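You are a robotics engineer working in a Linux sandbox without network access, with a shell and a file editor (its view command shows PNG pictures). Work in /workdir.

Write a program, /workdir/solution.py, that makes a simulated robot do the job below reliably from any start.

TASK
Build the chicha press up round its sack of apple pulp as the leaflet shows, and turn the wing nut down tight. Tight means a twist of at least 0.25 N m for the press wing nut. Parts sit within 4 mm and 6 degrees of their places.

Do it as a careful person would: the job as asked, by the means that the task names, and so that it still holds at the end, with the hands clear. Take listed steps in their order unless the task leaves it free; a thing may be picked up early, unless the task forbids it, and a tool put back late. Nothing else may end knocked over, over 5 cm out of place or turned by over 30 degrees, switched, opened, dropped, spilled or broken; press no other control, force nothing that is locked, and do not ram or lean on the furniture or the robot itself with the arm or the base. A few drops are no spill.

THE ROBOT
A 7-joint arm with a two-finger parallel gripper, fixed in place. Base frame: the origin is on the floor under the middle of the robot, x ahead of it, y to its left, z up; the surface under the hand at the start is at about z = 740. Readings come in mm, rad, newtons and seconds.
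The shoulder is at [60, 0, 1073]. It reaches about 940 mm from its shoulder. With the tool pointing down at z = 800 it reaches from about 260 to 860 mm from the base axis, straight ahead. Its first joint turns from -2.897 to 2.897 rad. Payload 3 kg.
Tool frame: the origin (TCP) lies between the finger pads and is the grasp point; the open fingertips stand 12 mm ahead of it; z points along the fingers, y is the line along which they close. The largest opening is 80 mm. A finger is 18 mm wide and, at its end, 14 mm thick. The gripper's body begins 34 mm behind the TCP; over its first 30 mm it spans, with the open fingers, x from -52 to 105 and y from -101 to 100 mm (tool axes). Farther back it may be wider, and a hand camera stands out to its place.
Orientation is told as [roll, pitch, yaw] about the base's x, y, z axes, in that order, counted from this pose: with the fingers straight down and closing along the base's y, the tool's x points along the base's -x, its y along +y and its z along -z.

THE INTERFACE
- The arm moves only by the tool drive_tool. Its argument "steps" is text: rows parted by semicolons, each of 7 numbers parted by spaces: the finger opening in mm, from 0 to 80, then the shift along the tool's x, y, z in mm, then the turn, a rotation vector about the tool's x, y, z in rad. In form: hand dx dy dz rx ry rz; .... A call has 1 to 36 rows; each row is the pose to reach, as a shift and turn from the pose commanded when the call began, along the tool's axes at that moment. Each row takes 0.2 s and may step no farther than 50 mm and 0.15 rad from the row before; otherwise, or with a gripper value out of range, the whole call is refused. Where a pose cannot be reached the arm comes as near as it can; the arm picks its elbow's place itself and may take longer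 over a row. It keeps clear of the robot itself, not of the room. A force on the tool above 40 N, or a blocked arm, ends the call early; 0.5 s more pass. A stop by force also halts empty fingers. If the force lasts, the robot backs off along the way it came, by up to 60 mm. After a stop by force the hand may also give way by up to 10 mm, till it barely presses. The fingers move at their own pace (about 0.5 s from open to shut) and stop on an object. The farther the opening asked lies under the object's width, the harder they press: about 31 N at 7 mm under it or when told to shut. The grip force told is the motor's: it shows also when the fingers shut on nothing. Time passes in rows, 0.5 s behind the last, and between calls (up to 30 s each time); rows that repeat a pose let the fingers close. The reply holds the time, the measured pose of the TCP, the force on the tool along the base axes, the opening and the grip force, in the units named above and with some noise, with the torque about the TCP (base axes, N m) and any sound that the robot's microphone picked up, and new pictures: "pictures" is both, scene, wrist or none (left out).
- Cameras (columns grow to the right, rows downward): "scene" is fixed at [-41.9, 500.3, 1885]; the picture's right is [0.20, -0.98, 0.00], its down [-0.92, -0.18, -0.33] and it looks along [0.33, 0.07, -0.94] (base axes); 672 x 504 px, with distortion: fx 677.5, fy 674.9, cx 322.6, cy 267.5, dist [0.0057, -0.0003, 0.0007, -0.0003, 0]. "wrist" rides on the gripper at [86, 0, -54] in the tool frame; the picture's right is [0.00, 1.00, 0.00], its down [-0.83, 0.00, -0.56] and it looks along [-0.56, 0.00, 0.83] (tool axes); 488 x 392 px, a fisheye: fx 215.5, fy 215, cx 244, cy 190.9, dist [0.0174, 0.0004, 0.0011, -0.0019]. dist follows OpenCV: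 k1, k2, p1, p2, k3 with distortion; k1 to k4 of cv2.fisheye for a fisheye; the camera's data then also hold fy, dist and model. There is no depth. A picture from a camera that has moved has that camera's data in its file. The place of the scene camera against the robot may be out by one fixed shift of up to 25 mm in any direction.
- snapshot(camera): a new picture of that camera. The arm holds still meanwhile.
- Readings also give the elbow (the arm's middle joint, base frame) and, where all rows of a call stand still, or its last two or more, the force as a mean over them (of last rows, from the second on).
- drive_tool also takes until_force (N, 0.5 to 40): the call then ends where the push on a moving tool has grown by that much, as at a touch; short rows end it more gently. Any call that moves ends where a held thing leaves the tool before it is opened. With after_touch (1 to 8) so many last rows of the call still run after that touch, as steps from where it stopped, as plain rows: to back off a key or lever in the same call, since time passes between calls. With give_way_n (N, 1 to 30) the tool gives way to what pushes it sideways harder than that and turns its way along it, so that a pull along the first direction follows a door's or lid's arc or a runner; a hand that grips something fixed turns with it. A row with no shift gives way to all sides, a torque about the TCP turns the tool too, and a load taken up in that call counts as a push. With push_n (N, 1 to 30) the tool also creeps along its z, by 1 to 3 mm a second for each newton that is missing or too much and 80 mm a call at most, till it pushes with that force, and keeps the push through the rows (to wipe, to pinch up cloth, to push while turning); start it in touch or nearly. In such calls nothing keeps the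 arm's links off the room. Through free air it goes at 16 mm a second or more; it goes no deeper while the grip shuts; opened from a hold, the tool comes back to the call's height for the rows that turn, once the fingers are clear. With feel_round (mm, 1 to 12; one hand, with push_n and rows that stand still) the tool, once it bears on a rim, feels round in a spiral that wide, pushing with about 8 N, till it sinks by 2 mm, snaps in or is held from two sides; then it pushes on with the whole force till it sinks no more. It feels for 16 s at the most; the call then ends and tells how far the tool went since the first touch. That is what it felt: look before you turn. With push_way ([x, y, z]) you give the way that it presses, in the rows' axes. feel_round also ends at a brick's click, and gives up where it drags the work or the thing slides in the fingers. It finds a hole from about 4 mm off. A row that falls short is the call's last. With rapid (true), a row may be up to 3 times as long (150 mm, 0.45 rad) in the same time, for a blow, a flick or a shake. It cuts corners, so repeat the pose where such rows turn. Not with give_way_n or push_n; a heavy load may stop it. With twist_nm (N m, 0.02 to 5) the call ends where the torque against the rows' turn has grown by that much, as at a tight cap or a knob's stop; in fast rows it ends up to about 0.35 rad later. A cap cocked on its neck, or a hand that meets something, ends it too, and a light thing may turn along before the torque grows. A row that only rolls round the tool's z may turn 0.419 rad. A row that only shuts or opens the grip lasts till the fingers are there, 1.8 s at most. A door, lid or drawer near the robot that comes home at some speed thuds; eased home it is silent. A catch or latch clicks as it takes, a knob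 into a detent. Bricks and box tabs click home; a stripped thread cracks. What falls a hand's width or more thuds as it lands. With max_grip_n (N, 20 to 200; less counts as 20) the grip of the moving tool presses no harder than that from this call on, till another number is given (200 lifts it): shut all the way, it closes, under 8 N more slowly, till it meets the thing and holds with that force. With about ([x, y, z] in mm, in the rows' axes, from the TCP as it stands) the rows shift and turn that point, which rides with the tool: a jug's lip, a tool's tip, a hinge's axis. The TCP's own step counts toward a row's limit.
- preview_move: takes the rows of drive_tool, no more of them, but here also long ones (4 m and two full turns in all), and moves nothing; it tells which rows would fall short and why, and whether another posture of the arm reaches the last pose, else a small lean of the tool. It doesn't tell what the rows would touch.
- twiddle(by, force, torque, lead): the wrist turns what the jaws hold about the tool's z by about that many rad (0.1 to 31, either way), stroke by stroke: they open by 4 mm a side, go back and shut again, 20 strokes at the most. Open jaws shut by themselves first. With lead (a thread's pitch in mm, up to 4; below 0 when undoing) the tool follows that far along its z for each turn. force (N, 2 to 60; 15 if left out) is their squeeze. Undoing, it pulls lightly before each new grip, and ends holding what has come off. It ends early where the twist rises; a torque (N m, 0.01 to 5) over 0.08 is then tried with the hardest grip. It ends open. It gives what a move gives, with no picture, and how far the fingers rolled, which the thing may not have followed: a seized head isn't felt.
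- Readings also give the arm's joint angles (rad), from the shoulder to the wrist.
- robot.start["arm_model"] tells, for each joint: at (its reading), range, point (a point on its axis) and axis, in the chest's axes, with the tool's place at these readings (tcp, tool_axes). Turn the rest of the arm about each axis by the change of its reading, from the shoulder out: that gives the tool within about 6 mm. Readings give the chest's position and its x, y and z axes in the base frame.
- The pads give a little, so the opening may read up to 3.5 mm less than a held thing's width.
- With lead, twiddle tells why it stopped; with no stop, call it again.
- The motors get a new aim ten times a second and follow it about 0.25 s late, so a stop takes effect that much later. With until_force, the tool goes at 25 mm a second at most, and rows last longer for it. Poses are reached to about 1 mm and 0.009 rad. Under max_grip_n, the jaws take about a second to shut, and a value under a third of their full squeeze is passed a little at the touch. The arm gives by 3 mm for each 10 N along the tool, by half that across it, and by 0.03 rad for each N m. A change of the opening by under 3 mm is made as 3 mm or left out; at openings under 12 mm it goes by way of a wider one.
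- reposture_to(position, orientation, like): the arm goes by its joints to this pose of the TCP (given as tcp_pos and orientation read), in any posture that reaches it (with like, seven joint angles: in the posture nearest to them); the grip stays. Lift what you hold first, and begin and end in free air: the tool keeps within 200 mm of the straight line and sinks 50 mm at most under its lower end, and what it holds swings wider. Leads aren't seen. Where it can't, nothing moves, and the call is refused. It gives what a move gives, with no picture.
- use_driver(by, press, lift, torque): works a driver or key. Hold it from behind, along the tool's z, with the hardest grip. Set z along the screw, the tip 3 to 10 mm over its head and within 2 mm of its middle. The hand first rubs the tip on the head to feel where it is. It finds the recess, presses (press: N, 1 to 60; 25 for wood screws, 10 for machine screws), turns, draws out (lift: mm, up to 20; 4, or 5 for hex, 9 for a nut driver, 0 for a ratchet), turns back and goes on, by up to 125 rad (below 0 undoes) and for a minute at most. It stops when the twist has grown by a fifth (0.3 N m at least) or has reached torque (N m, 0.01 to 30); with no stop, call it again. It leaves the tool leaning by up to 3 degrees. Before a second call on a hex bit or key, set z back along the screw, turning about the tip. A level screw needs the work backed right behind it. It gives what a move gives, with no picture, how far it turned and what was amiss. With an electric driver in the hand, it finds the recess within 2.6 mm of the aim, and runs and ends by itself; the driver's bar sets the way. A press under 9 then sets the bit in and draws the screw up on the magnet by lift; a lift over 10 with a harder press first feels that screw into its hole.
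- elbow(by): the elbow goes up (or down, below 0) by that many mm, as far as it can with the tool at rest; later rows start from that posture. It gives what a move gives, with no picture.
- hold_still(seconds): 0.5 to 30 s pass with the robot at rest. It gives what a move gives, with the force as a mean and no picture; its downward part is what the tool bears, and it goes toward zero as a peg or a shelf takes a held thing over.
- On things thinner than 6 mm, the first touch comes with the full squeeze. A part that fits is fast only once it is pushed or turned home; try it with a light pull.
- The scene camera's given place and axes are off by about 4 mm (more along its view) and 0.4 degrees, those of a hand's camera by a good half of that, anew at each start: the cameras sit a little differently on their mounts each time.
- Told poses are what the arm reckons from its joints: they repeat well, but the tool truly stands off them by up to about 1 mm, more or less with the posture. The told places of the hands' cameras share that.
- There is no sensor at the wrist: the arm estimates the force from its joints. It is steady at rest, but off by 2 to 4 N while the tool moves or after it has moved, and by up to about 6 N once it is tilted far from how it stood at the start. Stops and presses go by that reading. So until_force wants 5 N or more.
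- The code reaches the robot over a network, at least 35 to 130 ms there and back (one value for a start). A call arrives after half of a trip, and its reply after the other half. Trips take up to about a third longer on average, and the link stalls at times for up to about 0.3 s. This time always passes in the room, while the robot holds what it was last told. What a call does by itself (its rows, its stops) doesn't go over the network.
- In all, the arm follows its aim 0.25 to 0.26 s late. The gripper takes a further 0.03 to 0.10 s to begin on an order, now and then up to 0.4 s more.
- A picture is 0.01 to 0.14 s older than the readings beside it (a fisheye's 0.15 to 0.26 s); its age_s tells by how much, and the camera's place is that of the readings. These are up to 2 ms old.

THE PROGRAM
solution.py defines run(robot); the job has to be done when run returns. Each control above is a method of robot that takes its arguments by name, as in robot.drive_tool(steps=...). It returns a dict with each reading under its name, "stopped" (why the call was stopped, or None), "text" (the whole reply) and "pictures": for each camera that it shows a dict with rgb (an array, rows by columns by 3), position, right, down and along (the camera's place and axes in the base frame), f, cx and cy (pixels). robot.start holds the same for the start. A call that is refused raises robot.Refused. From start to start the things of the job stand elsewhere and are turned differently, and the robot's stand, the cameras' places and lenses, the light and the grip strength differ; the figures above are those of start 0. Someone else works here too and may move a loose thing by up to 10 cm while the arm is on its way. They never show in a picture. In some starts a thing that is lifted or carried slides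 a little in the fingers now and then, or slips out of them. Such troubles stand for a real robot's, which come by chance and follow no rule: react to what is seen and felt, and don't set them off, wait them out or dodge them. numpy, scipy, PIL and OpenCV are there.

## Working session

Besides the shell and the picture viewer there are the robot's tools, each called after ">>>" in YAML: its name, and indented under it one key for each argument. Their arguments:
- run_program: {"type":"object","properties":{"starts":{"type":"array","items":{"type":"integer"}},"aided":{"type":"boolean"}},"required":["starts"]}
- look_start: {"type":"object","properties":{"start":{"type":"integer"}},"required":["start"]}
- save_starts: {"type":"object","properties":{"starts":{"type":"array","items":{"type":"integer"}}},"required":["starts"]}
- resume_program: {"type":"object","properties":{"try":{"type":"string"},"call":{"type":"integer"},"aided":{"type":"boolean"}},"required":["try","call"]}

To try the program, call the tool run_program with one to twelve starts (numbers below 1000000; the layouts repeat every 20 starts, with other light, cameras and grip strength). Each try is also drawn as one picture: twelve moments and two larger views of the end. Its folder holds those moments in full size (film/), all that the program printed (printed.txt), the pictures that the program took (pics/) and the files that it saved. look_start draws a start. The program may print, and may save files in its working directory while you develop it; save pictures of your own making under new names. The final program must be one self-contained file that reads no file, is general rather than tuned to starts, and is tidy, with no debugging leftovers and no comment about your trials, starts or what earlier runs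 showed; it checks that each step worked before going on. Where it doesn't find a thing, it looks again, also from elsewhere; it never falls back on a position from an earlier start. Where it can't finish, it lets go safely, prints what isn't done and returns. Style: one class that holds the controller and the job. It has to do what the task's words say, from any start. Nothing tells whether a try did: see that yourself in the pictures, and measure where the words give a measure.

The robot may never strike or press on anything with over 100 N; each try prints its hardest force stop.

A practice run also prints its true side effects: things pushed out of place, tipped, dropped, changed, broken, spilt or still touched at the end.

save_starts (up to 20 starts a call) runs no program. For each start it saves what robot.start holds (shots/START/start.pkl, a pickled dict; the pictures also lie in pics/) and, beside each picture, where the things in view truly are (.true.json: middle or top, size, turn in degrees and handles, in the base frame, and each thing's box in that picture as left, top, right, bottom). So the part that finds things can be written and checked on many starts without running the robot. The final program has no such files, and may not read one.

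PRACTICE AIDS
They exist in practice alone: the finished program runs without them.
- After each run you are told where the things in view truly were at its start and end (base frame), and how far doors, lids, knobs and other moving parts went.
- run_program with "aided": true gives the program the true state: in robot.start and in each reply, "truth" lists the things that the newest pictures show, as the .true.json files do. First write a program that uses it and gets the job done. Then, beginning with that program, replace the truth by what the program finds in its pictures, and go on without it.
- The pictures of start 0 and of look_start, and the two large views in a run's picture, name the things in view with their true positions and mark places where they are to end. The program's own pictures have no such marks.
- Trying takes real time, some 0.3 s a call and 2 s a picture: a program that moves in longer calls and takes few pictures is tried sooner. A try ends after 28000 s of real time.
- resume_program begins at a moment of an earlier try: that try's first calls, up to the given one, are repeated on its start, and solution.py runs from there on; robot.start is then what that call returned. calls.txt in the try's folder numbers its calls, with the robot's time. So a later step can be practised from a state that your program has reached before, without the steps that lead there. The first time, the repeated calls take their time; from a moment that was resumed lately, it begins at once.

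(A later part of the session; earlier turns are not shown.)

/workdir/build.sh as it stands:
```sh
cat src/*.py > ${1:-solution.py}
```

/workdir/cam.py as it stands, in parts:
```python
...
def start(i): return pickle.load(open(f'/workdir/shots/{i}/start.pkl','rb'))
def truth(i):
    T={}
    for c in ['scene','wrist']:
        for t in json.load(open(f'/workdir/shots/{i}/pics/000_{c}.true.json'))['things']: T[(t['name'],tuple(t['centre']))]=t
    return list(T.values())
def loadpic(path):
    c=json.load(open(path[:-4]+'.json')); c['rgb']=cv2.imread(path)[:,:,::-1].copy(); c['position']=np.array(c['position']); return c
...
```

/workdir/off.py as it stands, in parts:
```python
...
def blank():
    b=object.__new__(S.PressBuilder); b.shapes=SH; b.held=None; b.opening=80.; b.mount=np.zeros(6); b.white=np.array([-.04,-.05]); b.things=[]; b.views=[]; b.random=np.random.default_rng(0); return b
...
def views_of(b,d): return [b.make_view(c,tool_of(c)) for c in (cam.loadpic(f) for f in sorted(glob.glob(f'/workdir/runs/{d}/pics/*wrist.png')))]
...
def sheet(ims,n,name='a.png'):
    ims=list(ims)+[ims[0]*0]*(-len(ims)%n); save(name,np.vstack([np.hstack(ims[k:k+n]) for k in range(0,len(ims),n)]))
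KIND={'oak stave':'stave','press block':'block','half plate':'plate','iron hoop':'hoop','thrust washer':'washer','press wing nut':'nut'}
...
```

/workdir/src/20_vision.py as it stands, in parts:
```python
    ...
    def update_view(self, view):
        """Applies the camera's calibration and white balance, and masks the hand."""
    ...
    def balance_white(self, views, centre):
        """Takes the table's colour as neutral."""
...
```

>>> run_program:
  starts: [4,8,9,10,11,12,13,14,15,16,18,19]

```text
start 4: the program ran to its end; ended at 52 s after 31 calls; force stops 0; side effects: none; picture: runs/011_start4/film.png
truly, at the start (base frame, mm): oak stave middle [659.0, 368.0, 797.0], turned 74.0 degrees; oak stave middle [357.0, 434.0, 797.0], turned 107.0 degrees; oak stave middle [341.0, 309.0, 797.0], turned 44.0 degrees; oak stave middle [687.0, 234.0, 797.0], turned -135.0 degrees; oak stave middle [425.0, 429.0, 797.0], turned -6.0 degrees; oak stave middle [681.0, 540.0, 797.0], turned -24.0 degrees; oak stave middle [528.0, 686.0, 797.0], turned -17.0 degrees; oak stave middle [320.0, 539.0, 797.0], turned -16.0 degrees; oak stave middle [391.0, 360.0, 797.0], turned 82.0 degrees; oak stave middle [296.0, 592.0, 797.0], turned 55.0 degrees; iron hoop middle [704.0, -101.0, 749.0], turned -122.0 degrees; half plate middle [385.0, 150.0, 755.0], turned -116.0 degrees; press block middle [715.0, 122.0, 762.0], turned 53.0 degrees; half plate middle [449.0, -164.0, 755.0], turned -92.0 degrees; press block middle [550.0, 123.0, 762.0], turned -93.0 degrees; thrust washer middle [386.0, 279.0, 746.0], turned 20.0 degrees
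truly, at the end (base frame, mm): oak stave middle [659.0, 368.0, 797.0], turned 74.0 degrees; oak stave middle [357.0, 434.0, 797.0], turned 107.0 degrees; oak stave middle [341.0, 309.0, 797.0], turned 44.0 degrees; oak stave middle [687.0, 234.0, 797.0], turned -135.0 degrees; oak stave middle [425.0, 429.0, 797.0], turned -6.0 degrees; oak stave middle [681.0, 540.0, 797.0], turned -24.0 degrees; oak stave middle [528.0, 686.0, 797.0], turned -17.0 degrees; oak stave middle [320.0, 539.0, 797.0], turned -16.0 degrees; oak stave middle [391.0, 360.0, 797.0], turned 82.0 degrees; oak stave middle [296.0, 592.0, 797.0], turned 55.0 degrees; iron hoop middle [704.0, -101.0, 749.0], turned -122.0 degrees; half plate middle [385.0, 150.0, 755.0], turned -116.0 degrees; press block middle [715.0, 122.0, 762.0], turned 53.0 degrees; half plate middle [449.0, -164.0, 755.0], turned -92.0 degrees; press block middle [550.0, 123.0, 762.0], turned -93.0 degrees; thrust washer middle [386.0, 279.0, 746.0], turned 20.0 degrees

start 8: the program ran to its end; ended at 51 s after 33 calls; force stops 0; side effects: none; picture: runs/011_start8/film.png
truly, at the start (base frame, mm): oak stave middle [238.0, 519.0, 797.0], turned -82.0 degrees; oak stave middle [378.0, 761.0, 797.0], turned 3.0 degrees; oak stave middle [266.0, 339.0, 797.0], turned -51.0 degrees; oak stave middle [37.0, 542.0, 797.0], turned 85.0 degrees; oak stave middle [380.0, 665.0, 797.0], turned 93.0 degrees; oak stave middle [284.0, 772.0, 797.0], turned -129.0 degrees; oak stave middle [323.0, 804.0, 797.0], turned 16.0 degrees; oak stave middle [154.0, 420.0, 797.0], turned 169.0 degrees; oak stave middle [59.0, 653.0, 797.0], turned 42.0 degrees; oak stave middle [134.0, 725.0, 797.0],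 turned 148.0 degrees; iron hoop middle [698.0, 242.0, 749.0], turned 39.0 degrees; half plate middle [475.0, 185.0, 755.0], turned 36.0 degrees; press block middle [626.0, 545.0, 762.0], turned 141.0 degrees; half plate middle [571.0, 111.0, 755.0], turned -55.0 degrees; press block middle [636.0, 408.0, 762.0], turned 71.0 degrees; thrust washer middle [301.0, 397.0, 746.0], turned -82.0 degrees
truly, at the end (base frame, mm): oak stave middle [238.0, 519.0, 797.0], turned -82.0 degrees; oak stave middle [378.0, 761.0, 797.0], turned 3.0 degrees; oak stave middle [266.0, 339.0, 797.0], turned -51.0 degrees; oak stave middle [37.0, 542.0, 797.0], turned 85.0 degrees; oak stave middle [380.0, 665.0, 797.0], turned 93.0 degrees; oak stave middle [284.0, 772.0, 797.0], turned -129.0 degrees; oak stave middle [323.0, 804.0, 797.0], turned 16.0 degrees; oak stave middle [154.0, 420.0, 797.0], turned 169.0 degrees; oak stave middle [59.0, 653.0, 797.0], turned 42.0 degrees; oak stave middle [134.0, 725.0, 797.0], turned 148.0 degrees; iron hoop middle [698.0, 242.0, 749.0], turned 39.0 degrees; half plate middle [475.0, 185.0, 755.0], turned 36.0 degrees; press block middle [626.0, 545.0, 762.0], turned 141.0 degrees; half plate middle [571.0, 111.0, 755.0], turned -55.0 degrees; press block middle [636.0, 408.0, 762.0], turned 71.0 degrees; thrust washer middle [301.0, 397.0, 746.0], turned -82.0 degrees

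start 9: the program ran to its end; ended at 48 s after 30 calls; force stops 0; side effects: none; picture: runs/011_start9/film.png
truly, at the start (base frame, mm): oak stave middle [353.0, -404.0, 784.0], turned -90.0 degrees; oak stave middle [443.0, -456.0, 797.0], turned 51.0 degrees; oak stave middle [374.0, -309.0, 797.0], turned 146.0 degrees; oak stave middle [555.0, -339.0, 797.0], turned 160.0 degrees; oak stave middle [640.0, -682.0, 797.0], turned 116.0 degrees; oak stave middle [436.0, -660.0, 797.0], turned 96.0 degrees; oak stave middle [439.0, -352.0, 797.0], turned 3.0 degrees; oak stave middle [691.0, -569.0, 797.0], turned 86.0 degrees; oak stave middle [464.0, -531.0, 797.0], turned 92.0 degrees; oak stave middle [409.0, -378.0, 745.0], turned -155.0 degrees; iron hoop middle [-135.0, -608.0, 749.0], turned 78.0 degrees; half plate middle [200.0, -381.0, 755.0], turned -175.0 degrees; press block middle [301.0, -688.0, 762.0], turned -99.0 degrees; half plate middle [94.0, -587.0, 755.0], turned 88.0 degrees; press block middle [186.0, -697.0, 762.0], turned -62.0 degrees; thrust washer middle [21.0, -371.0, 746.0], turned 44.0 degrees
truly, at the end (base frame, mm): oak stave middle [353.0, -404.0, 784.0], turned -90.0 degrees; oak stave middle [443.0, -456.0, 797.0], turned 51.0 degrees; oak stave middle [374.0, -309.0, 797.0], turned 146.0 degrees; oak stave middle [555.0, -339.0, 797.0], turned 160.0 degrees; oak stave middle [640.0, -682.0, 797.0], turned 116.0 degrees; oak stave middle [436.0, -660.0, 797.0], turned 96.0 degrees; oak stave middle [439.0, -352.0, 797.0], turned 3.0 degrees; oak stave middle [691.0, -569.0, 797.0], turned 86.0 degrees; oak stave middle [464.0, -531.0, 797.0], turned 92.0 degrees; oak stave middle [409.0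, -378.0, 745.0], turned -155.0 degrees; iron hoop middle [-135.0, -608.0, 749.0], turned 78.0 degrees; half plate middle [200.0, -381.0, 755.0], turned -175.0 degrees; press block middle [301.0, -688.0, 762.0], turned -99.0 degrees; half plate middle [94.0, -587.0, 755.0], turned 88.0 degrees; press block middle [186.0, -697.0, 762.0], turned -62.0 degrees; thrust washer middle [21.0, -371.0, 746.0], turned 44.0 degrees

start 10: the program ran to its end; ended at 51 s after 32 calls; force stops 0; side effects: none; picture: runs/011_start10/film.png
truly, at the start (base frame, mm): oak stave middle [340.0, 385.0, 797.0], turned -76.0 degrees; oak stave middle [626.0, 532.0, 797.0], turned 166.0 degrees; oak stave middle [388.0, 357.0, 797.0], turned -21.0 degrees; oak stave middle [355.0, 230.0, 797.0], turned -150.0 degrees; oak stave middle [298.0, 320.0, 797.0], turned 142.0 degrees; oak stave middle [299.0, 229.0, 797.0], turned 102.0 degrees; oak stave middle [653.0, 412.0, 797.0], turned 72.0 degrees; oak stave middle [342.0, 325.0, 797.0], turned -87.0 degrees; oak stave middle [540.0, 636.0, 797.0], turned -111.0 degrees; oak stave middle [683.0, 238.0, 756.0], turned 78.0 degrees; iron hoop middle [575.0, -114.0, 749.0], turned -92.0 degrees; half plate middle [355.0, 35.0, 755.0], turned 6.0 degrees; press block middle [653.0, 171.0, 762.0], turned 106.0 degrees; half plate middle [361.0, -203.0, 755.0], turned -20.0 degrees; press block middle [721.0, 65.0, 762.0], turned 42.0 degrees; thrust washer middle [528.0, 42.0, 746.0], turned 36.0 degrees
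truly, at the end (base frame, mm): oak stave middle [340.0, 385.0, 797.0], turned -76.0 degrees; oak stave middle [626.0, 532.0, 797.0], turned 166.0 degrees; oak stave middle [388.0, 357.0, 797.0], turned -21.0 degrees; oak stave middle [355.0, 230.0, 797.0], turned -150.0 degrees; oak stave middle [298.0, 320.0, 797.0], turned 142.0 degrees; oak stave middle [299.0, 229.0, 797.0], turned 102.0 degrees; oak stave middle [653.0, 412.0, 797.0], turned 72.0 degrees; oak stave middle [342.0, 325.0, 797.0], turned -87.0 degrees; oak stave middle [540.0, 636.0, 797.0], turned -111.0 degrees; oak stave middle [683.0, 238.0, 756.0], turned 78.0 degrees; iron hoop middle [575.0, -114.0, 749.0], turned -92.0 degrees; half plate middle [355.0, 35.0, 755.0], turned 6.0 degrees; press block middle [653.0, 171.0, 762.0], turned 106.0 degrees; half plate middle [361.0, -203.0, 755.0], turned -20.0 degrees; press block middle [721.0, 65.0, 762.0], turned 42.0 degrees; thrust washer middle [528.0, 42.0, 746.0], turned 36.0 degrees

start 11: the program ran to its end; ended at 48 s after 31 calls; force stops 0; side effects: none; picture: runs/011_start11/film.png
truly, at the start (base frame, mm): oak stave middle [604.0, 45.0, 797.0], turned -43.0 degrees; oak stave middle [878.0, -151.0, 797.0], turned -16.0 degrees; oak stave middle [550.0, -377.0, 797.0], turned 136.0 degrees; oak stave middle [446.0, -132.0, 797.0], turned 43.0 degrees; oak stave middle [717.0, -206.0, 797.0], turned 31.0 degrees; oak stave middle [653.0, -136.0, 797.0], turned -44.0 degrees; oak stave middle [870.0, -12.0, 797.0], turned 19.0 degrees; oak stave middle [803.0, -140.0, 797.0], turned -45.0 degrees; oak stave middle [505.0, -129.0, 797.0], turned -4.0 degrees; oak stave middle [516.0, -6.0, 797.0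], turned 54.0 degrees; iron hoop middle [387.0, -680.0, 749.0], turned -101.0 degrees; half plate middle [326.0, -265.0, 755.0], turned -12.0 degrees; press block middle [263.0, -362.0, 762.0], turned 137.0 degrees; half plate middle [425.0, -334.0, 755.0], turned -118.0 degrees; press block middle [448.0, -505.0, 762.0], turned -115.0 degrees; thrust washer middle [740.0, -286.0, 746.0], turned -133.0 degrees
truly, at the end (base frame, mm): oak stave middle [604.0, 45.0, 797.0], turned -43.0 degrees; oak stave middle [878.0, -151.0, 797.0], turned -16.0 degrees; oak stave middle [550.0, -377.0, 797.0], turned 136.0 degrees; oak stave middle [446.0, -132.0, 797.0], turned 43.0 degrees; oak stave middle [717.0, -206.0, 797.0], turned 31.0 degrees; oak stave middle [653.0, -136.0, 797.0], turned -44.0 degrees; oak stave middle [870.0, -12.0, 797.0], turned 19.0 degrees; oak stave middle [803.0, -140.0, 797.0], turned -45.0 degrees; oak stave middle [505.0, -129.0, 797.0], turned -4.0 degrees; oak stave middle [516.0, -6.0, 797.0], turned 54.0 degrees; iron hoop middle [387.0, -680.0, 749.0], turned -101.0 degrees; half plate middle [326.0, -265.0, 755.0], turned -12.0 degrees; press block middle [263.0, -362.0, 762.0], turned 137.0 degrees; half plate middle [425.0, -334.0, 755.0], turned -118.0 degrees; press block middle [448.0, -505.0, 762.0], turned -115.0 degrees; thrust washer middle [740.0, -286.0, 746.0], turned -133.0 degrees

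start 12: the program ran to its end; ended at 52 s after 31 calls; force stops 0; side effects: none; picture: runs/011_start12/film.png
truly, at the start (base frame, mm): oak stave middle [85.0, 628.0, 797.0], turned 130.0 degrees; oak stave middle [175.0, 330.0, 797.0], turned 45.0 degrees; oak stave middle [238.0, 350.0, 797.0], turned 59.0 degrees; oak stave middle [63.0, 448.0, 797.0], turned 55.0 degrees; oak stave middle [392.0, 568.0, 797.0], turned 174.0 degrees; oak stave middle [199.0, 423.0, 797.0], turned 88.0 degrees; oak stave middle [254.0, 769.0, 797.0], turned -144.0 degrees; oak stave middle [338.0, 552.0, 797.0], turned 138.0 degrees; oak stave middle [233.0, 454.0, 797.0], turned 105.0 degrees; oak stave middle [23.0, 525.0, 797.0], turned 79.0 degrees; iron hoop middle [722.0, 220.0, 749.0], turned 42.0 degrees; half plate middle [396.0, 254.0, 755.0], turned 163.0 degrees; press block middle [566.0, 450.0, 762.0], turned -139.0 degrees; half plate middle [603.0, 31.0, 755.0], turned -28.0 degrees; press block middle [485.0, 346.0, 762.0], turned -48.0 degrees; thrust washer middle [453.0, 135.0, 746.0], turned 76.0 degrees
truly, at the end (base frame, mm): oak stave middle [85.0, 628.0, 797.0], turned 130.0 degrees; oak stave middle [175.0, 330.0, 797.0], turned 45.0 degrees; oak stave middle [238.0, 350.0, 797.0], turned 59.0 degrees; oak stave middle [63.0, 448.0, 797.0], turned 55.0 degrees; oak stave middle [392.0, 568.0, 797.0], turned 174.0 degrees; oak stave middle [199.0, 423.0, 797.0], turned 88.0 degrees; oak stave middle [254.0, 769.0, 797.0], turned -144.0 degrees; oak stave middle [338.0, 552.0, 797.0], turned 138.0 degrees; oak stave middle [233.0, 454.0, 797.0], turned 105.0 degrees; oak stave middle [23.0, 525.0, 797.0], turned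 79.0 degrees; iron hoop middle [722.0, 220.0, 749.0], turned 42.0 degrees; half plate middle [396.0, 254.0, 755.0], turned 163.0 degrees; press block middle [566.0, 450.0, 762.0], turned -139.0 degrees; half plate middle [603.0, 31.0, 755.0], turned -28.0 degrees; press block middle [485.0, 346.0, 762.0], turned -48.0 degrees; thrust washer middle [453.0, 135.0, 746.0], turned 76.0 degrees

start 13: the program ran to its end; ended at 49 s after 31 calls; force stops 0; side effects: none; picture: runs/011_start13/film.png
truly, at the start (base frame, mm): oak stave middle [701.0, 191.0, 797.0], turned 136.0 degrees; oak stave middle [360.0, -112.0, 809.0], turned -53.0 degrees; oak stave middle [383.0, 102.0, 753.0], turned 69.0 degrees; oak stave middle [319.0, 301.0, 797.0], turned 16.0 degrees; oak stave middle [497.0, -225.0, 745.0], turned -177.0 degrees; oak stave middle [298.0, -41.0, 797.0], turned 39.0 degrees; oak stave middle [460.0, 350.0, 797.0], turned 26.0 degrees; oak stave middle [640.0, 18.0, 797.0], turned -103.0 degrees; oak stave middle [588.0, 79.0, 797.0], turned -68.0 degrees; oak stave middle [694.0, -43.0, 797.0], turned 76.0 degrees; iron hoop middle [617.0, -439.0, 749.0], turned 84.0 degrees; half plate middle [350.0, 53.0, 755.0], turned 58.0 degrees; press block middle [652.0, -124.0, 762.0], turned -135.0 degrees; half plate middle [449.0, -410.0, 755.0], turned -36.0 degrees; press block middle [561.0, -236.0, 762.0], turned -31.0 degrees; thrust washer middle [369.0, -129.0, 746.0], turned -48.0 degrees
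truly, at the end (base frame, mm): oak stave middle [701.0, 191.0, 797.0], turned 136.0 degrees; oak stave middle [360.0, -112.0, 809.0], turned -53.0 degrees; oak stave middle [383.0, 102.0, 753.0], turned 69.0 degrees; oak stave middle [319.0, 301.0, 797.0], turned 16.0 degrees; oak stave middle [497.0, -225.0, 745.0], turned -177.0 degrees; oak stave middle [298.0, -41.0, 797.0], turned 39.0 degrees; oak stave middle [460.0, 350.0, 797.0], turned 26.0 degrees; oak stave middle [640.0, 18.0, 797.0], turned -103.0 degrees; oak stave middle [588.0, 79.0, 797.0], turned -68.0 degrees; oak stave middle [694.0, -43.0, 797.0], turned 76.0 degrees; iron hoop middle [617.0, -439.0, 749.0], turned 84.0 degrees; half plate middle [350.0, 53.0, 755.0], turned 58.0 degrees; press block middle [652.0, -124.0, 762.0], turned -135.0 degrees; half plate middle [449.0, -410.0, 755.0], turned -36.0 degrees; press block middle [561.0, -236.0, 762.0], turned -31.0 degrees; thrust washer middle [369.0, -129.0, 746.0], turned -48.0 degrees

start 14: the program ran to its end; ended at 52 s after 33 calls; force stops 0; side effects: none; picture: runs/011_start14/film.png
truly, at the start (base frame, mm): oak stave middle [402.0, 243.0, 797.0], turned -93.0 degrees; oak stave middle [510.0, 561.0, 797.0], turned -101.0 degrees; oak stave middle [216.0, 524.0, 797.0], turned 134.0 degrees; oak stave middle [564.0, 494.0, 797.0], turned 16.0 degrees; oak stave middle [421.0, 653.0, 797.0], turned 117.0 degrees; oak stave middle [444.0, 461.0, 797.0], turned -118.0 degrees; oak stave middle [347.0, 423.0, 777.0], turned 47.0 degrees; oak stave middle [375.0, 400.0, 774.0], turned -121.0 degrees; oak stave middle [589.0, 552.0, 797.0], turned 162.0 degrees; oak stave middle [614.0, 465.0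, 797.0], turned -42.0 degrees; iron hoop middle [861.0, 168.0, 749.0], turned -37.0 degrees; half plate middle [543.0, 160.0, 755.0], turned -161.0 degrees; press block middle [680.0, 422.0, 762.0], turned 143.0 degrees; half plate middle [733.0, -63.0, 755.0], turned -27.0 degrees; press block middle [620.0, 18.0, 762.0], turned -103.0 degrees; thrust washer middle [438.0, 237.0, 746.0], turned -42.0 degrees
truly, at the end (base frame, mm): oak stave middle [402.0, 243.0, 797.0], turned -93.0 degrees; oak stave middle [510.0, 561.0, 797.0], turned -101.0 degrees; oak stave middle [564.0, 494.0, 797.0], turned 16.0 degrees; oak stave middle [421.0, 653.0, 797.0], turned 117.0 degrees; oak stave middle [444.0, 461.0, 797.0], turned -118.0 degrees; oak stave middle [347.0, 423.0, 777.0], turned 47.0 degrees; oak stave middle [375.0, 400.0, 774.0], turned -121.0 degrees; oak stave middle [589.0, 552.0, 797.0], turned 162.0 degrees; oak stave middle [614.0, 465.0, 797.0], turned -42.0 degrees; iron hoop middle [861.0, 168.0, 749.0], turned -37.0 degrees; half plate middle [543.0, 160.0, 755.0], turned -161.0 degrees; press block middle [680.0, 422.0, 762.0], turned 143.0 degrees; half plate middle [733.0, -63.0, 755.0], turned -27.0 degrees; press block middle [620.0, 18.0, 762.0], turned -103.0 degrees; thrust washer middle [438.0, 237.0, 746.0], turned -42.0 degrees; press wing nut middle [715.0, 84.0, 754.0], turned -50.0 degrees

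start 15: the program ran to its end; ended at 48 s after 29 calls; force stops 0; side effects: none; picture: runs/011_start15/film.png
truly, at the start (base frame, mm): oak stave middle [286.0, 677.0, 797.0], turned 104.0 degrees; oak stave middle [506.0, 559.0, 797.0], turned 174.0 degrees; oak stave middle [647.0, 257.0, 797.0], turned 62.0 degrees; oak stave middle [612.0, 680.0, 797.0], turned 96.0 degrees; oak stave middle [619.0, 526.0, 797.0], turned 24.0 degrees; oak stave middle [375.0, 401.0, 797.0], turned 110.0 degrees; oak stave middle [281.0, 329.0, 797.0], turned -59.0 degrees; oak stave middle [352.0, 705.0, 797.0], turned -180.0 degrees; oak stave middle [282.0, 608.0, 797.0], turned -173.0 degrees; oak stave middle [599.0, 633.0, 797.0], turned 58.0 degrees; iron hoop middle [605.0, -84.0, 749.0], turned 43.0 degrees; half plate middle [364.0, 162.0, 755.0], turned 118.0 degrees; press block middle [592.0, 246.0, 762.0], turned 177.0 degrees; half plate middle [292.0, -32.0, 755.0], turned -79.0 degrees; press block middle [520.0, 144.0, 762.0], turned -112.0 degrees; thrust washer middle [727.0, 222.0, 746.0], turned -127.0 degrees
truly, at the end (base frame, mm): oak stave middle [286.0, 677.0, 797.0], turned 104.0 degrees; oak stave middle [506.0, 559.0, 797.0], turned 174.0 degrees; oak stave middle [647.0, 257.0, 797.0], turned 62.0 degrees; oak stave middle [612.0, 680.0, 797.0], turned 96.0 degrees; oak stave middle [619.0, 526.0, 797.0], turned 24.0 degrees; oak stave middle [375.0, 401.0, 797.0], turned 110.0 degrees; oak stave middle [281.0, 329.0, 797.0], turned -59.0 degrees; oak stave middle [352.0, 705.0, 797.0], turned -180.0 degrees; oak stave middle [282.0, 608.0, 797.0], turned -173.0 degrees; oak stave middle [599.0, 633.0,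 797.0], turned 58.0 degrees; iron hoop middle [605.0, -84.0, 749.0], turned 43.0 degrees; half plate middle [364.0, 162.0, 755.0], turned 118.0 degrees; press block middle [592.0, 246.0, 762.0], turned 177.0 degrees; half plate middle [292.0, -32.0, 755.0], turned -79.0 degrees; press block middle [520.0, 144.0, 762.0], turned -112.0 degrees; thrust washer middle [727.0, 222.0, 746.0], turned -127.0 degrees

start 16: the program ran to its end; ended at 53 s after 34 calls; force stops 0; side effects: none; picture: runs/011_start16/film.png
truly, at the start (base frame, mm): oak stave middle [198.0, 468.0, 797.0], turned 80.0 degrees; oak stave middle [464.0, 624.0, 797.0], turned 70.0 degrees; oak stave middle [360.0, 650.0, 797.0], turned -140.0 degrees; oak stave middle [438.0, 406.0, 797.0], turned -154.0 degrees; oak stave middle [233.0, 368.0, 797.0], turned 123.0 degrees; oak stave middle [280.0, 231.0, 797.0], turned -135.0 degrees; oak stave middle [329.0, 380.0, 797.0], turned -177.0 degrees; oak stave middle [499.0, 374.0, 797.0], turned 69.0 degrees; oak stave middle [232.0, 308.0, 797.0], turned -52.0 degrees; oak stave middle [588.0, 506.0, 797.0], turned 139.0 degrees; iron hoop middle [592.0, -63.0, 749.0], turned 25.0 degrees; half plate middle [259.0, 32.0, 755.0], turned -3.0 degrees; press block middle [603.0, 272.0, 762.0], turned 113.0 degrees; half plate middle [373.0, -97.0, 755.0], turned 170.0 degrees; press block middle [602.0, 184.0, 762.0], turned 75.0 degrees; thrust washer middle [507.0, 93.0, 746.0], turned 38.0 degrees
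truly, at the end (base frame, mm): oak stave middle [198.0, 468.0, 797.0], turned 80.0 degrees; oak stave middle [464.0, 624.0, 797.0], turned 70.0 degrees; oak stave middle [360.0, 650.0, 797.0], turned -140.0 degrees; oak stave middle [438.0, 406.0, 797.0], turned -154.0 degrees; oak stave middle [233.0, 368.0, 797.0], turned 123.0 degrees; oak stave middle [280.0, 231.0, 797.0], turned -135.0 degrees; oak stave middle [329.0, 380.0, 797.0], turned -177.0 degrees; oak stave middle [499.0, 374.0, 797.0], turned 69.0 degrees; oak stave middle [232.0, 308.0, 797.0], turned -52.0 degrees; oak stave middle [588.0, 506.0, 797.0], turned 139.0 degrees; iron hoop middle [592.0, -63.0, 749.0], turned 25.0 degrees; half plate middle [259.0, 32.0, 755.0], turned -3.0 degrees; press block middle [603.0, 272.0, 762.0], turned 113.0 degrees; half plate middle [373.0, -97.0, 755.0], turned 170.0 degrees; press block middle [602.0, 184.0, 762.0], turned 75.0 degrees; thrust washer middle [507.0, 93.0, 746.0], turned 38.0 degrees

start 18: the program ran to its end; ended at 54 s after 33 calls; force stops 0; side effects: none; picture: runs/011_start18/film.png
truly, at the start (base frame, mm): oak stave middle [322.0, 330.0, 797.0], turned 161.0 degrees; oak stave middle [638.0, 668.0, 797.0], turned -98.0 degrees; oak stave middle [581.0, 666.0, 797.0], turned 34.0 degrees; oak stave middle [340.0, 583.0, 797.0], turned 51.0 degrees; oak stave middle [347.0, 528.0, 797.0], turned 144.0 degrees; oak stave middle [399.0, 267.0, 797.0], turned -74.0 degrees; oak stave middle [313.0, 441.0, 797.0], turned 84.0 degrees; oak stave middle [341.0, 683.0, 797.0], turned -116.0 degrees; oak stave middle [415.0, 430.0, 797.0], turned -145.0 degrees; oak stave middle [669.0, 480.0, 797.0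], turned -120.0 degrees; iron hoop middle [579.0, 6.0, 749.0], turned -95.0 degrees; half plate middle [378.0, 134.0, 755.0], turned -45.0 degrees; press block middle [713.0, 54.0, 762.0], turned -25.0 degrees; half plate middle [347.0, -66.0, 755.0], turned -51.0 degrees; press block middle [742.0, 296.0, 762.0], turned -110.0 degrees; thrust washer middle [586.0, 146.0, 746.0], turned -115.0 degrees
truly, at the end (base frame, mm): oak stave middle [322.0, 330.0, 797.0], turned 161.0 degrees; oak stave middle [638.0, 668.0, 797.0], turned -98.0 degrees; oak stave middle [581.0, 666.0, 797.0], turned 34.0 degrees; oak stave middle [340.0, 583.0, 797.0], turned 51.0 degrees; oak stave middle [347.0, 528.0, 797.0], turned 144.0 degrees; oak stave middle [399.0, 267.0, 797.0], turned -74.0 degrees; oak stave middle [313.0, 441.0, 797.0], turned 84.0 degrees; oak stave middle [341.0, 683.0, 797.0], turned -116.0 degrees; oak stave middle [415.0, 430.0, 797.0], turned -145.0 degrees; oak stave middle [669.0, 480.0, 797.0], turned -120.0 degrees; iron hoop middle [579.0, 6.0, 749.0], turned -95.0 degrees; half plate middle [378.0, 134.0, 755.0], turned -45.0 degrees; press block middle [713.0, 54.0, 762.0], turned -25.0 degrees; half plate middle [347.0, -66.0, 755.0], turned -51.0 degrees; press block middle [742.0, 296.0, 762.0], turned -110.0 degrees; thrust washer middle [586.0, 146.0, 746.0], turned -115.0 degrees

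start 19: the program ran to its end; ended at 53 s after 33 calls; force stops 0; side effects: none; picture: runs/011_start19/film.png
truly, at the start (base frame, mm): oak stave middle [582.0, 135.0, 797.0], turned 157.0 degrees; oak stave middle [584.0, -165.0, 797.0], turned 176.0 degrees; oak stave middle [620.0, 115.0, 797.0], turned 28.0 degrees; oak stave middle [591.0, -375.0, 797.0], turned -100.0 degrees; oak stave middle [768.0, -178.0, 797.0], turned -146.0 degrees; oak stave middle [830.0, -109.0, 797.0], turned 141.0 degrees; oak stave middle [779.0, -50.0, 797.0], turned -43.0 degrees; oak stave middle [662.0, -342.0, 797.0], turned 44.0 degrees; oak stave middle [647.0, -286.0, 797.0], turned 46.0 degrees; oak stave middle [733.0, -14.0, 797.0], turned -130.0 degrees; iron hoop middle [322.0, -594.0, 749.0], turned -1.0 degrees; half plate middle [313.0, -256.0, 755.0], turned 129.0 degrees; press block middle [609.0, -488.0, 762.0], turned -133.0 degrees; half plate middle [86.0, -499.0, 755.0], turned 170.0 degrees; press block middle [352.0, -163.0, 762.0], turned 135.0 degrees; thrust washer middle [517.0, -419.0, 746.0], turned 17.0 degrees
truly, at the end (base frame, mm): oak stave middle [582.0, 135.0, 797.0], turned 157.0 degrees; oak stave middle [584.0, -165.0, 797.0], turned 176.0 degrees; oak stave middle [620.0, 115.0, 797.0], turned 28.0 degrees; oak stave middle [591.0, -375.0, 797.0], turned -100.0 degrees; oak stave middle [768.0, -178.0, 797.0], turned -146.0 degrees; oak stave middle [830.0, -109.0, 797.0], turned 141.0 degrees; oak stave middle [779.0, -50.0, 797.0], turned -43.0 degrees; oak stave middle [662.0, -342.0, 797.0], turned 44.0 degrees; oak stave middle [647.0, -286.0, 797.0], turned 46.0 degrees; oak stave middle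 [733.0, -14.0, 797.0], turned -130.0 degrees; iron hoop middle [322.0, -594.0, 749.0], turned -1.0 degrees; half plate middle [313.0, -256.0, 755.0], turned 129.0 degrees; press block middle [609.0, -488.0, 762.0], turned -133.0 degrees; half plate middle [86.0, -499.0, 755.0], turned 170.0 degrees; press block middle [352.0, -163.0, 762.0], turned 135.0 degrees; thrust washer middle [517.0, -419.0, 746.0], turned 17.0 degrees
```

```bash
cd /workdir; cat runs/011_start16/log.txt
```

```text
[(np.float64(0.28125), array([432., 260., 740.])), (np.float64(0.41015625), array([396., 264., 740.]))]
   elbow -83 [ 1.023 -0.768 -0.344  2.775 -0.262  1.119  0.222] 1.0 None time: 5.3 tcp_pos: [310.1, 195.8, 1050.5] orientation: [0.0, 0.002, 0.667] contact_force: [-1.3, 0.9, 0.9] wrist_torque: [-0.01, -0.18, -0.03] grip_wi
5.3 [ 0.3 -0.   0.3] [ 0.927 -0.749 -0.253  2.78  -0.19   1.103  0.161] 0.0
   elbow -62 [ 1.3   -0.339 -0.606  2.424 -0.223  1.011 -1.223] 1.3 None time: 10.8 tcp_pos: [411.6, 276.3, 1050.0] orientation: [0.0, -0.002, 2.065] contact_force: [-0.9, 1.1, 1.5] wrist_torque: [-0.09, -0.06, -0.01] grip_
10.8 [-0.7 -0.5  0. ] [ 0.937 -0.286 -0.262  2.429 -0.086  0.99  -1.332] -1.4
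15.1 [ 0.8 -0.3  0.2] [ 1.065 -0.134 -0.389  2.269 -0.061  0.998 -2.85 ] -2.9
19.7 [-1.9  0.1  0.1] [ 1.346  0.302 -0.255  1.73   0.08   1.121 -0.855] -0.8
22.4 [ 0.9  0.3 -0.5] [ 1.574  0.175 -0.115  1.902  0.023  1.061 -0.016] 0.0
25.1 [-0.2 -0.3 -0.5] [ 1.606 -0.501 -0.182  2.621 -0.105  1.018 -0.316] -0.4
   elbow -54 [ 1.262 -0.586 -0.281  2.669 -0.18   1.049  0.154] 0.9 None time: 29.1 tcp_pos: [264.6, 296.7, 1051.3] orientation: [-0.002, 0.002, 0.963] contact_force: [-0.6, -0.5, 0.0] wrist_torque: [0.02, -0.02, -0.05] gri
29.1 [-0.5  0.7  1.1] [ 1.262 -0.586 -0.281  2.669 -0.18   1.049  0.154] 0.0
   elbow -96 [ 0.873 -0.634 -0.487  2.669 -0.316  1.068  0.257] 1.0 None time: 32.9 tcp_pos: [397.0, 128.5, 1048.9] orientation: [0.005, -0.002, 0.37] contact_force: [-0.3, 0.6, 1.4] wrist_torque: [-0.07, -0.04, 0.01] grip_
32.9 [ 0.8 -0.2 -0.9] [ 0.787 -0.611 -0.407  2.672 -0.258  1.054  0.208] 0.0
   elbow -88 [ 0.436 -0.56  -0.494  2.615 -0.295  1.052  0.639] 1.1 None time: 37.1 tcp_pos: [438.7, -31.6, 1050.6] orientation: [0.002, 0.0, -0.48] contact_force: [-0.1, 1.0, 0.1] wrist_torque: [-0.06, 0.04, -0.02] grip_wi
37.1 [0.2 0.4 0.2] [ 0.276 -0.525 -0.344  2.62  -0.197  1.031  0.557] 0.4
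   elbow -73 [ 0.133 -0.403 -0.59   2.477 -0.258  1.019  0.208] 1.1 None time: 40.7 tcp_pos: [439.5, -200.4, 1050.5] orientation: [0.002, -0.002, -0.489] contact_force: [-0.4, 0.9, 1.0] wrist_torque: [-0.04, -0.05, -0.08] g
40.7 [-0.9  0.2  0.3] [-0.054 -0.365 -0.412  2.482 -0.169  1.002  0.138] 0.0
43.5 [0.1 0.1 0.6] [-0.065  0.318 -0.415  1.73   0.141  1.124  0.412] 0.5
47.2 [-0.9 -0.4 -1.3] [ 0.049  0.295 -0.148  1.738  0.038  1.11  -0.424] -0.4
49.9 [-0.7  0.6  0.9] [ 0.349  0.293 -0.072  1.73   0.024  1.121  0.576] 0.6
53.1 [ 0.8  1.2 -0.5] [ 0.543 -0.274  0.12   2.426  0.038  0.988  1.372] 1.4
```

```bash
cd /workdir && cat >> off.py <<'E'
def survey_dir(i):
    return '005_start17' if i==17 else sorted(d.split('/')[-1] for d in glob.glob(f'/workdir/runs/01[01]_start{i}'))[-1]
def survey(i):
    b=blank(); s=cam.start(i); b.shoulder=np.array([60,0,1073.]); b.roll_range=[-3.648,2.077]; b.views=views_of(b,survey_dir(i)); b.balance_white(b.views[1:4],b.views[2].tool[1]); 
    for v in b.views: b.update_view(v)
    return b
E
cat > t3.py <<'E'
from off import *
ims=[]
PAL=np.array([[90,90,90],[240,200,80],[120,60,200],[255,0,0]],np.uint8)
for i,k in ((0,1),(4,2),(9,5),(13,1),(14,3),(18,12)):
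    b=survey(i); v=b.views[k]; print(i,b.white)
    c=PAL[v.colours]; c[v.blind>0]=0
    ims+=[v.rgb[:330],c[:330]]
sheet(ims,4)
E
python t3.py
```

```text
0 [-0.17 -0.15]
4 [-0.01 -0.05]
9 [-0.02 -0.03]
13 [-0.04 -0.06]
14 [-0.04 -0.05]
18 [-0.02  0.  ]
```

View /workdir/v/a.png

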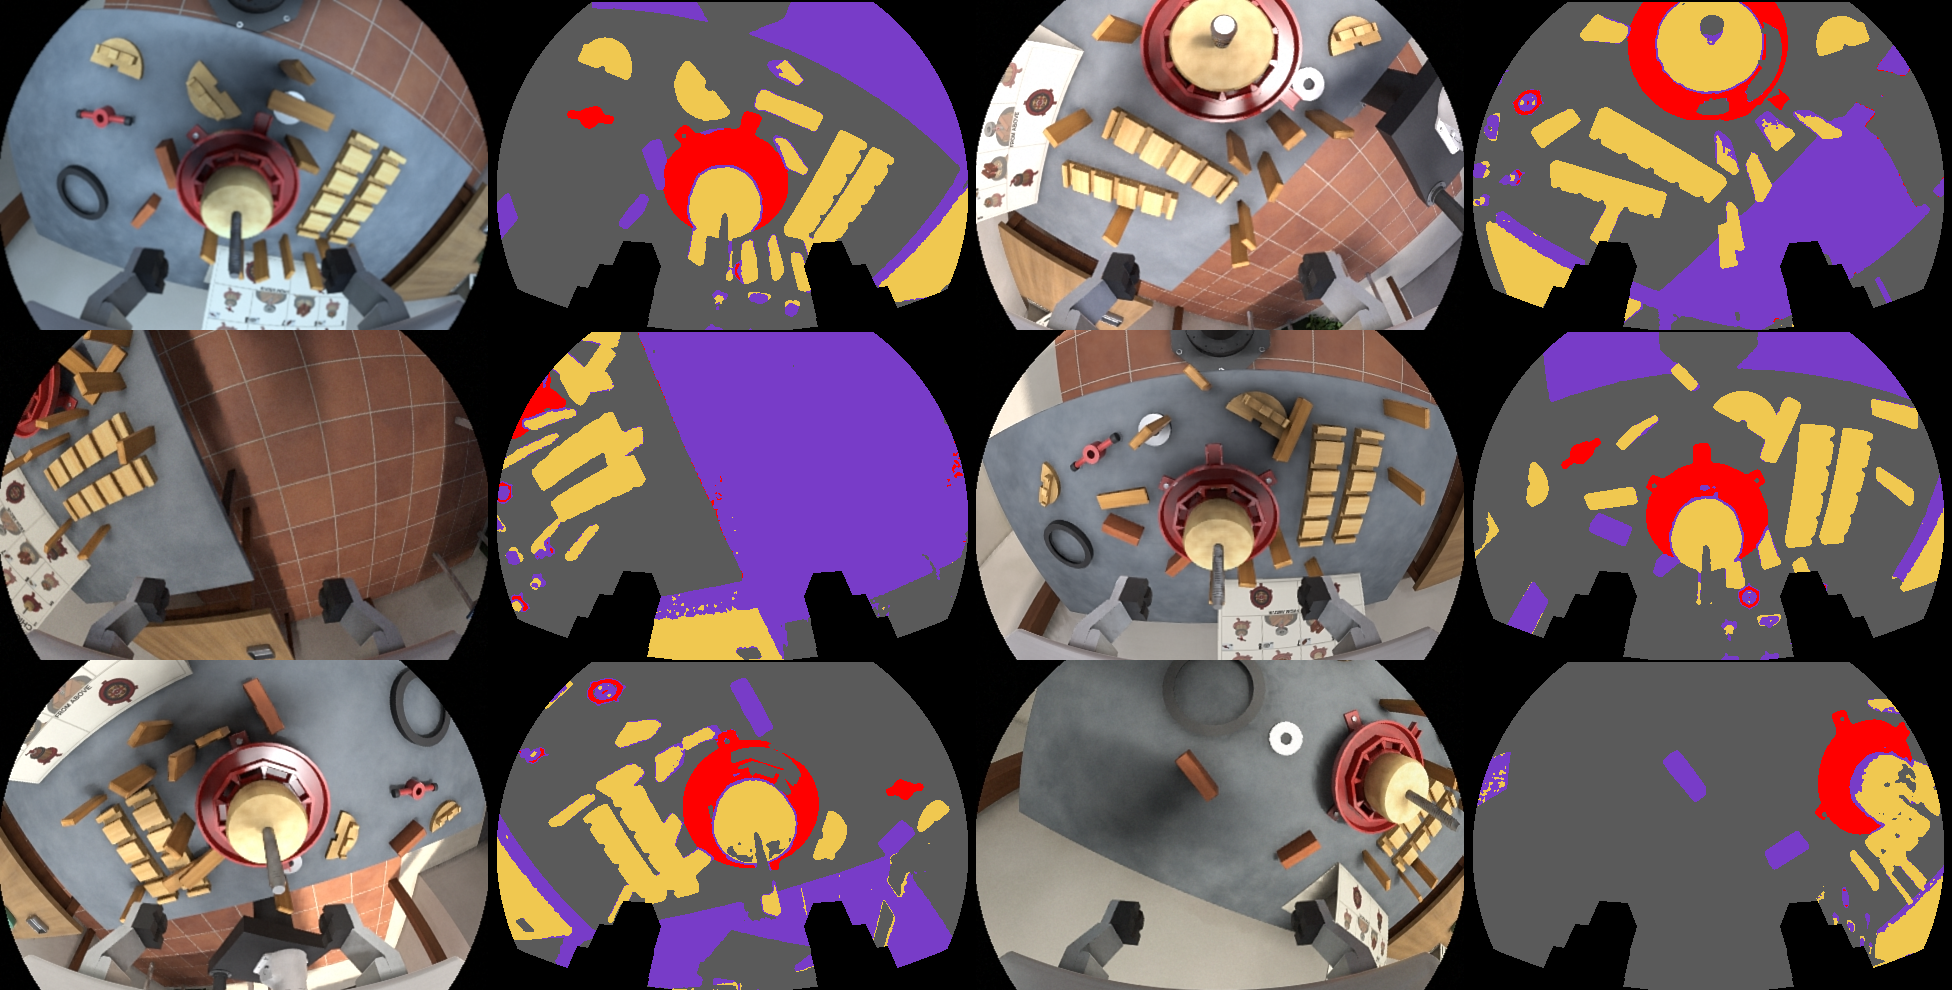

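```bash
cd /workdir
cat > t4.py <<'E'
from off import *
# rack + leaflet close look, start 17 and 13
b=survey(17); print(len(b.views))
b=survey(13)
cs=[cam.loadpic(f) for f in sorted(glob.glob('/workdir/runs/011_start13/pics/*wrist.png'))[1:]]
ims=[cs[k]['rgb'] for k in (0,3,4,5,6,13)]
sheet(ims,3)
for i in (13,0,17):
  for t in cam.truth(i):
    if t['name'] not in KIND: print(i,t)
E
python t4.py
```

```text
14
```

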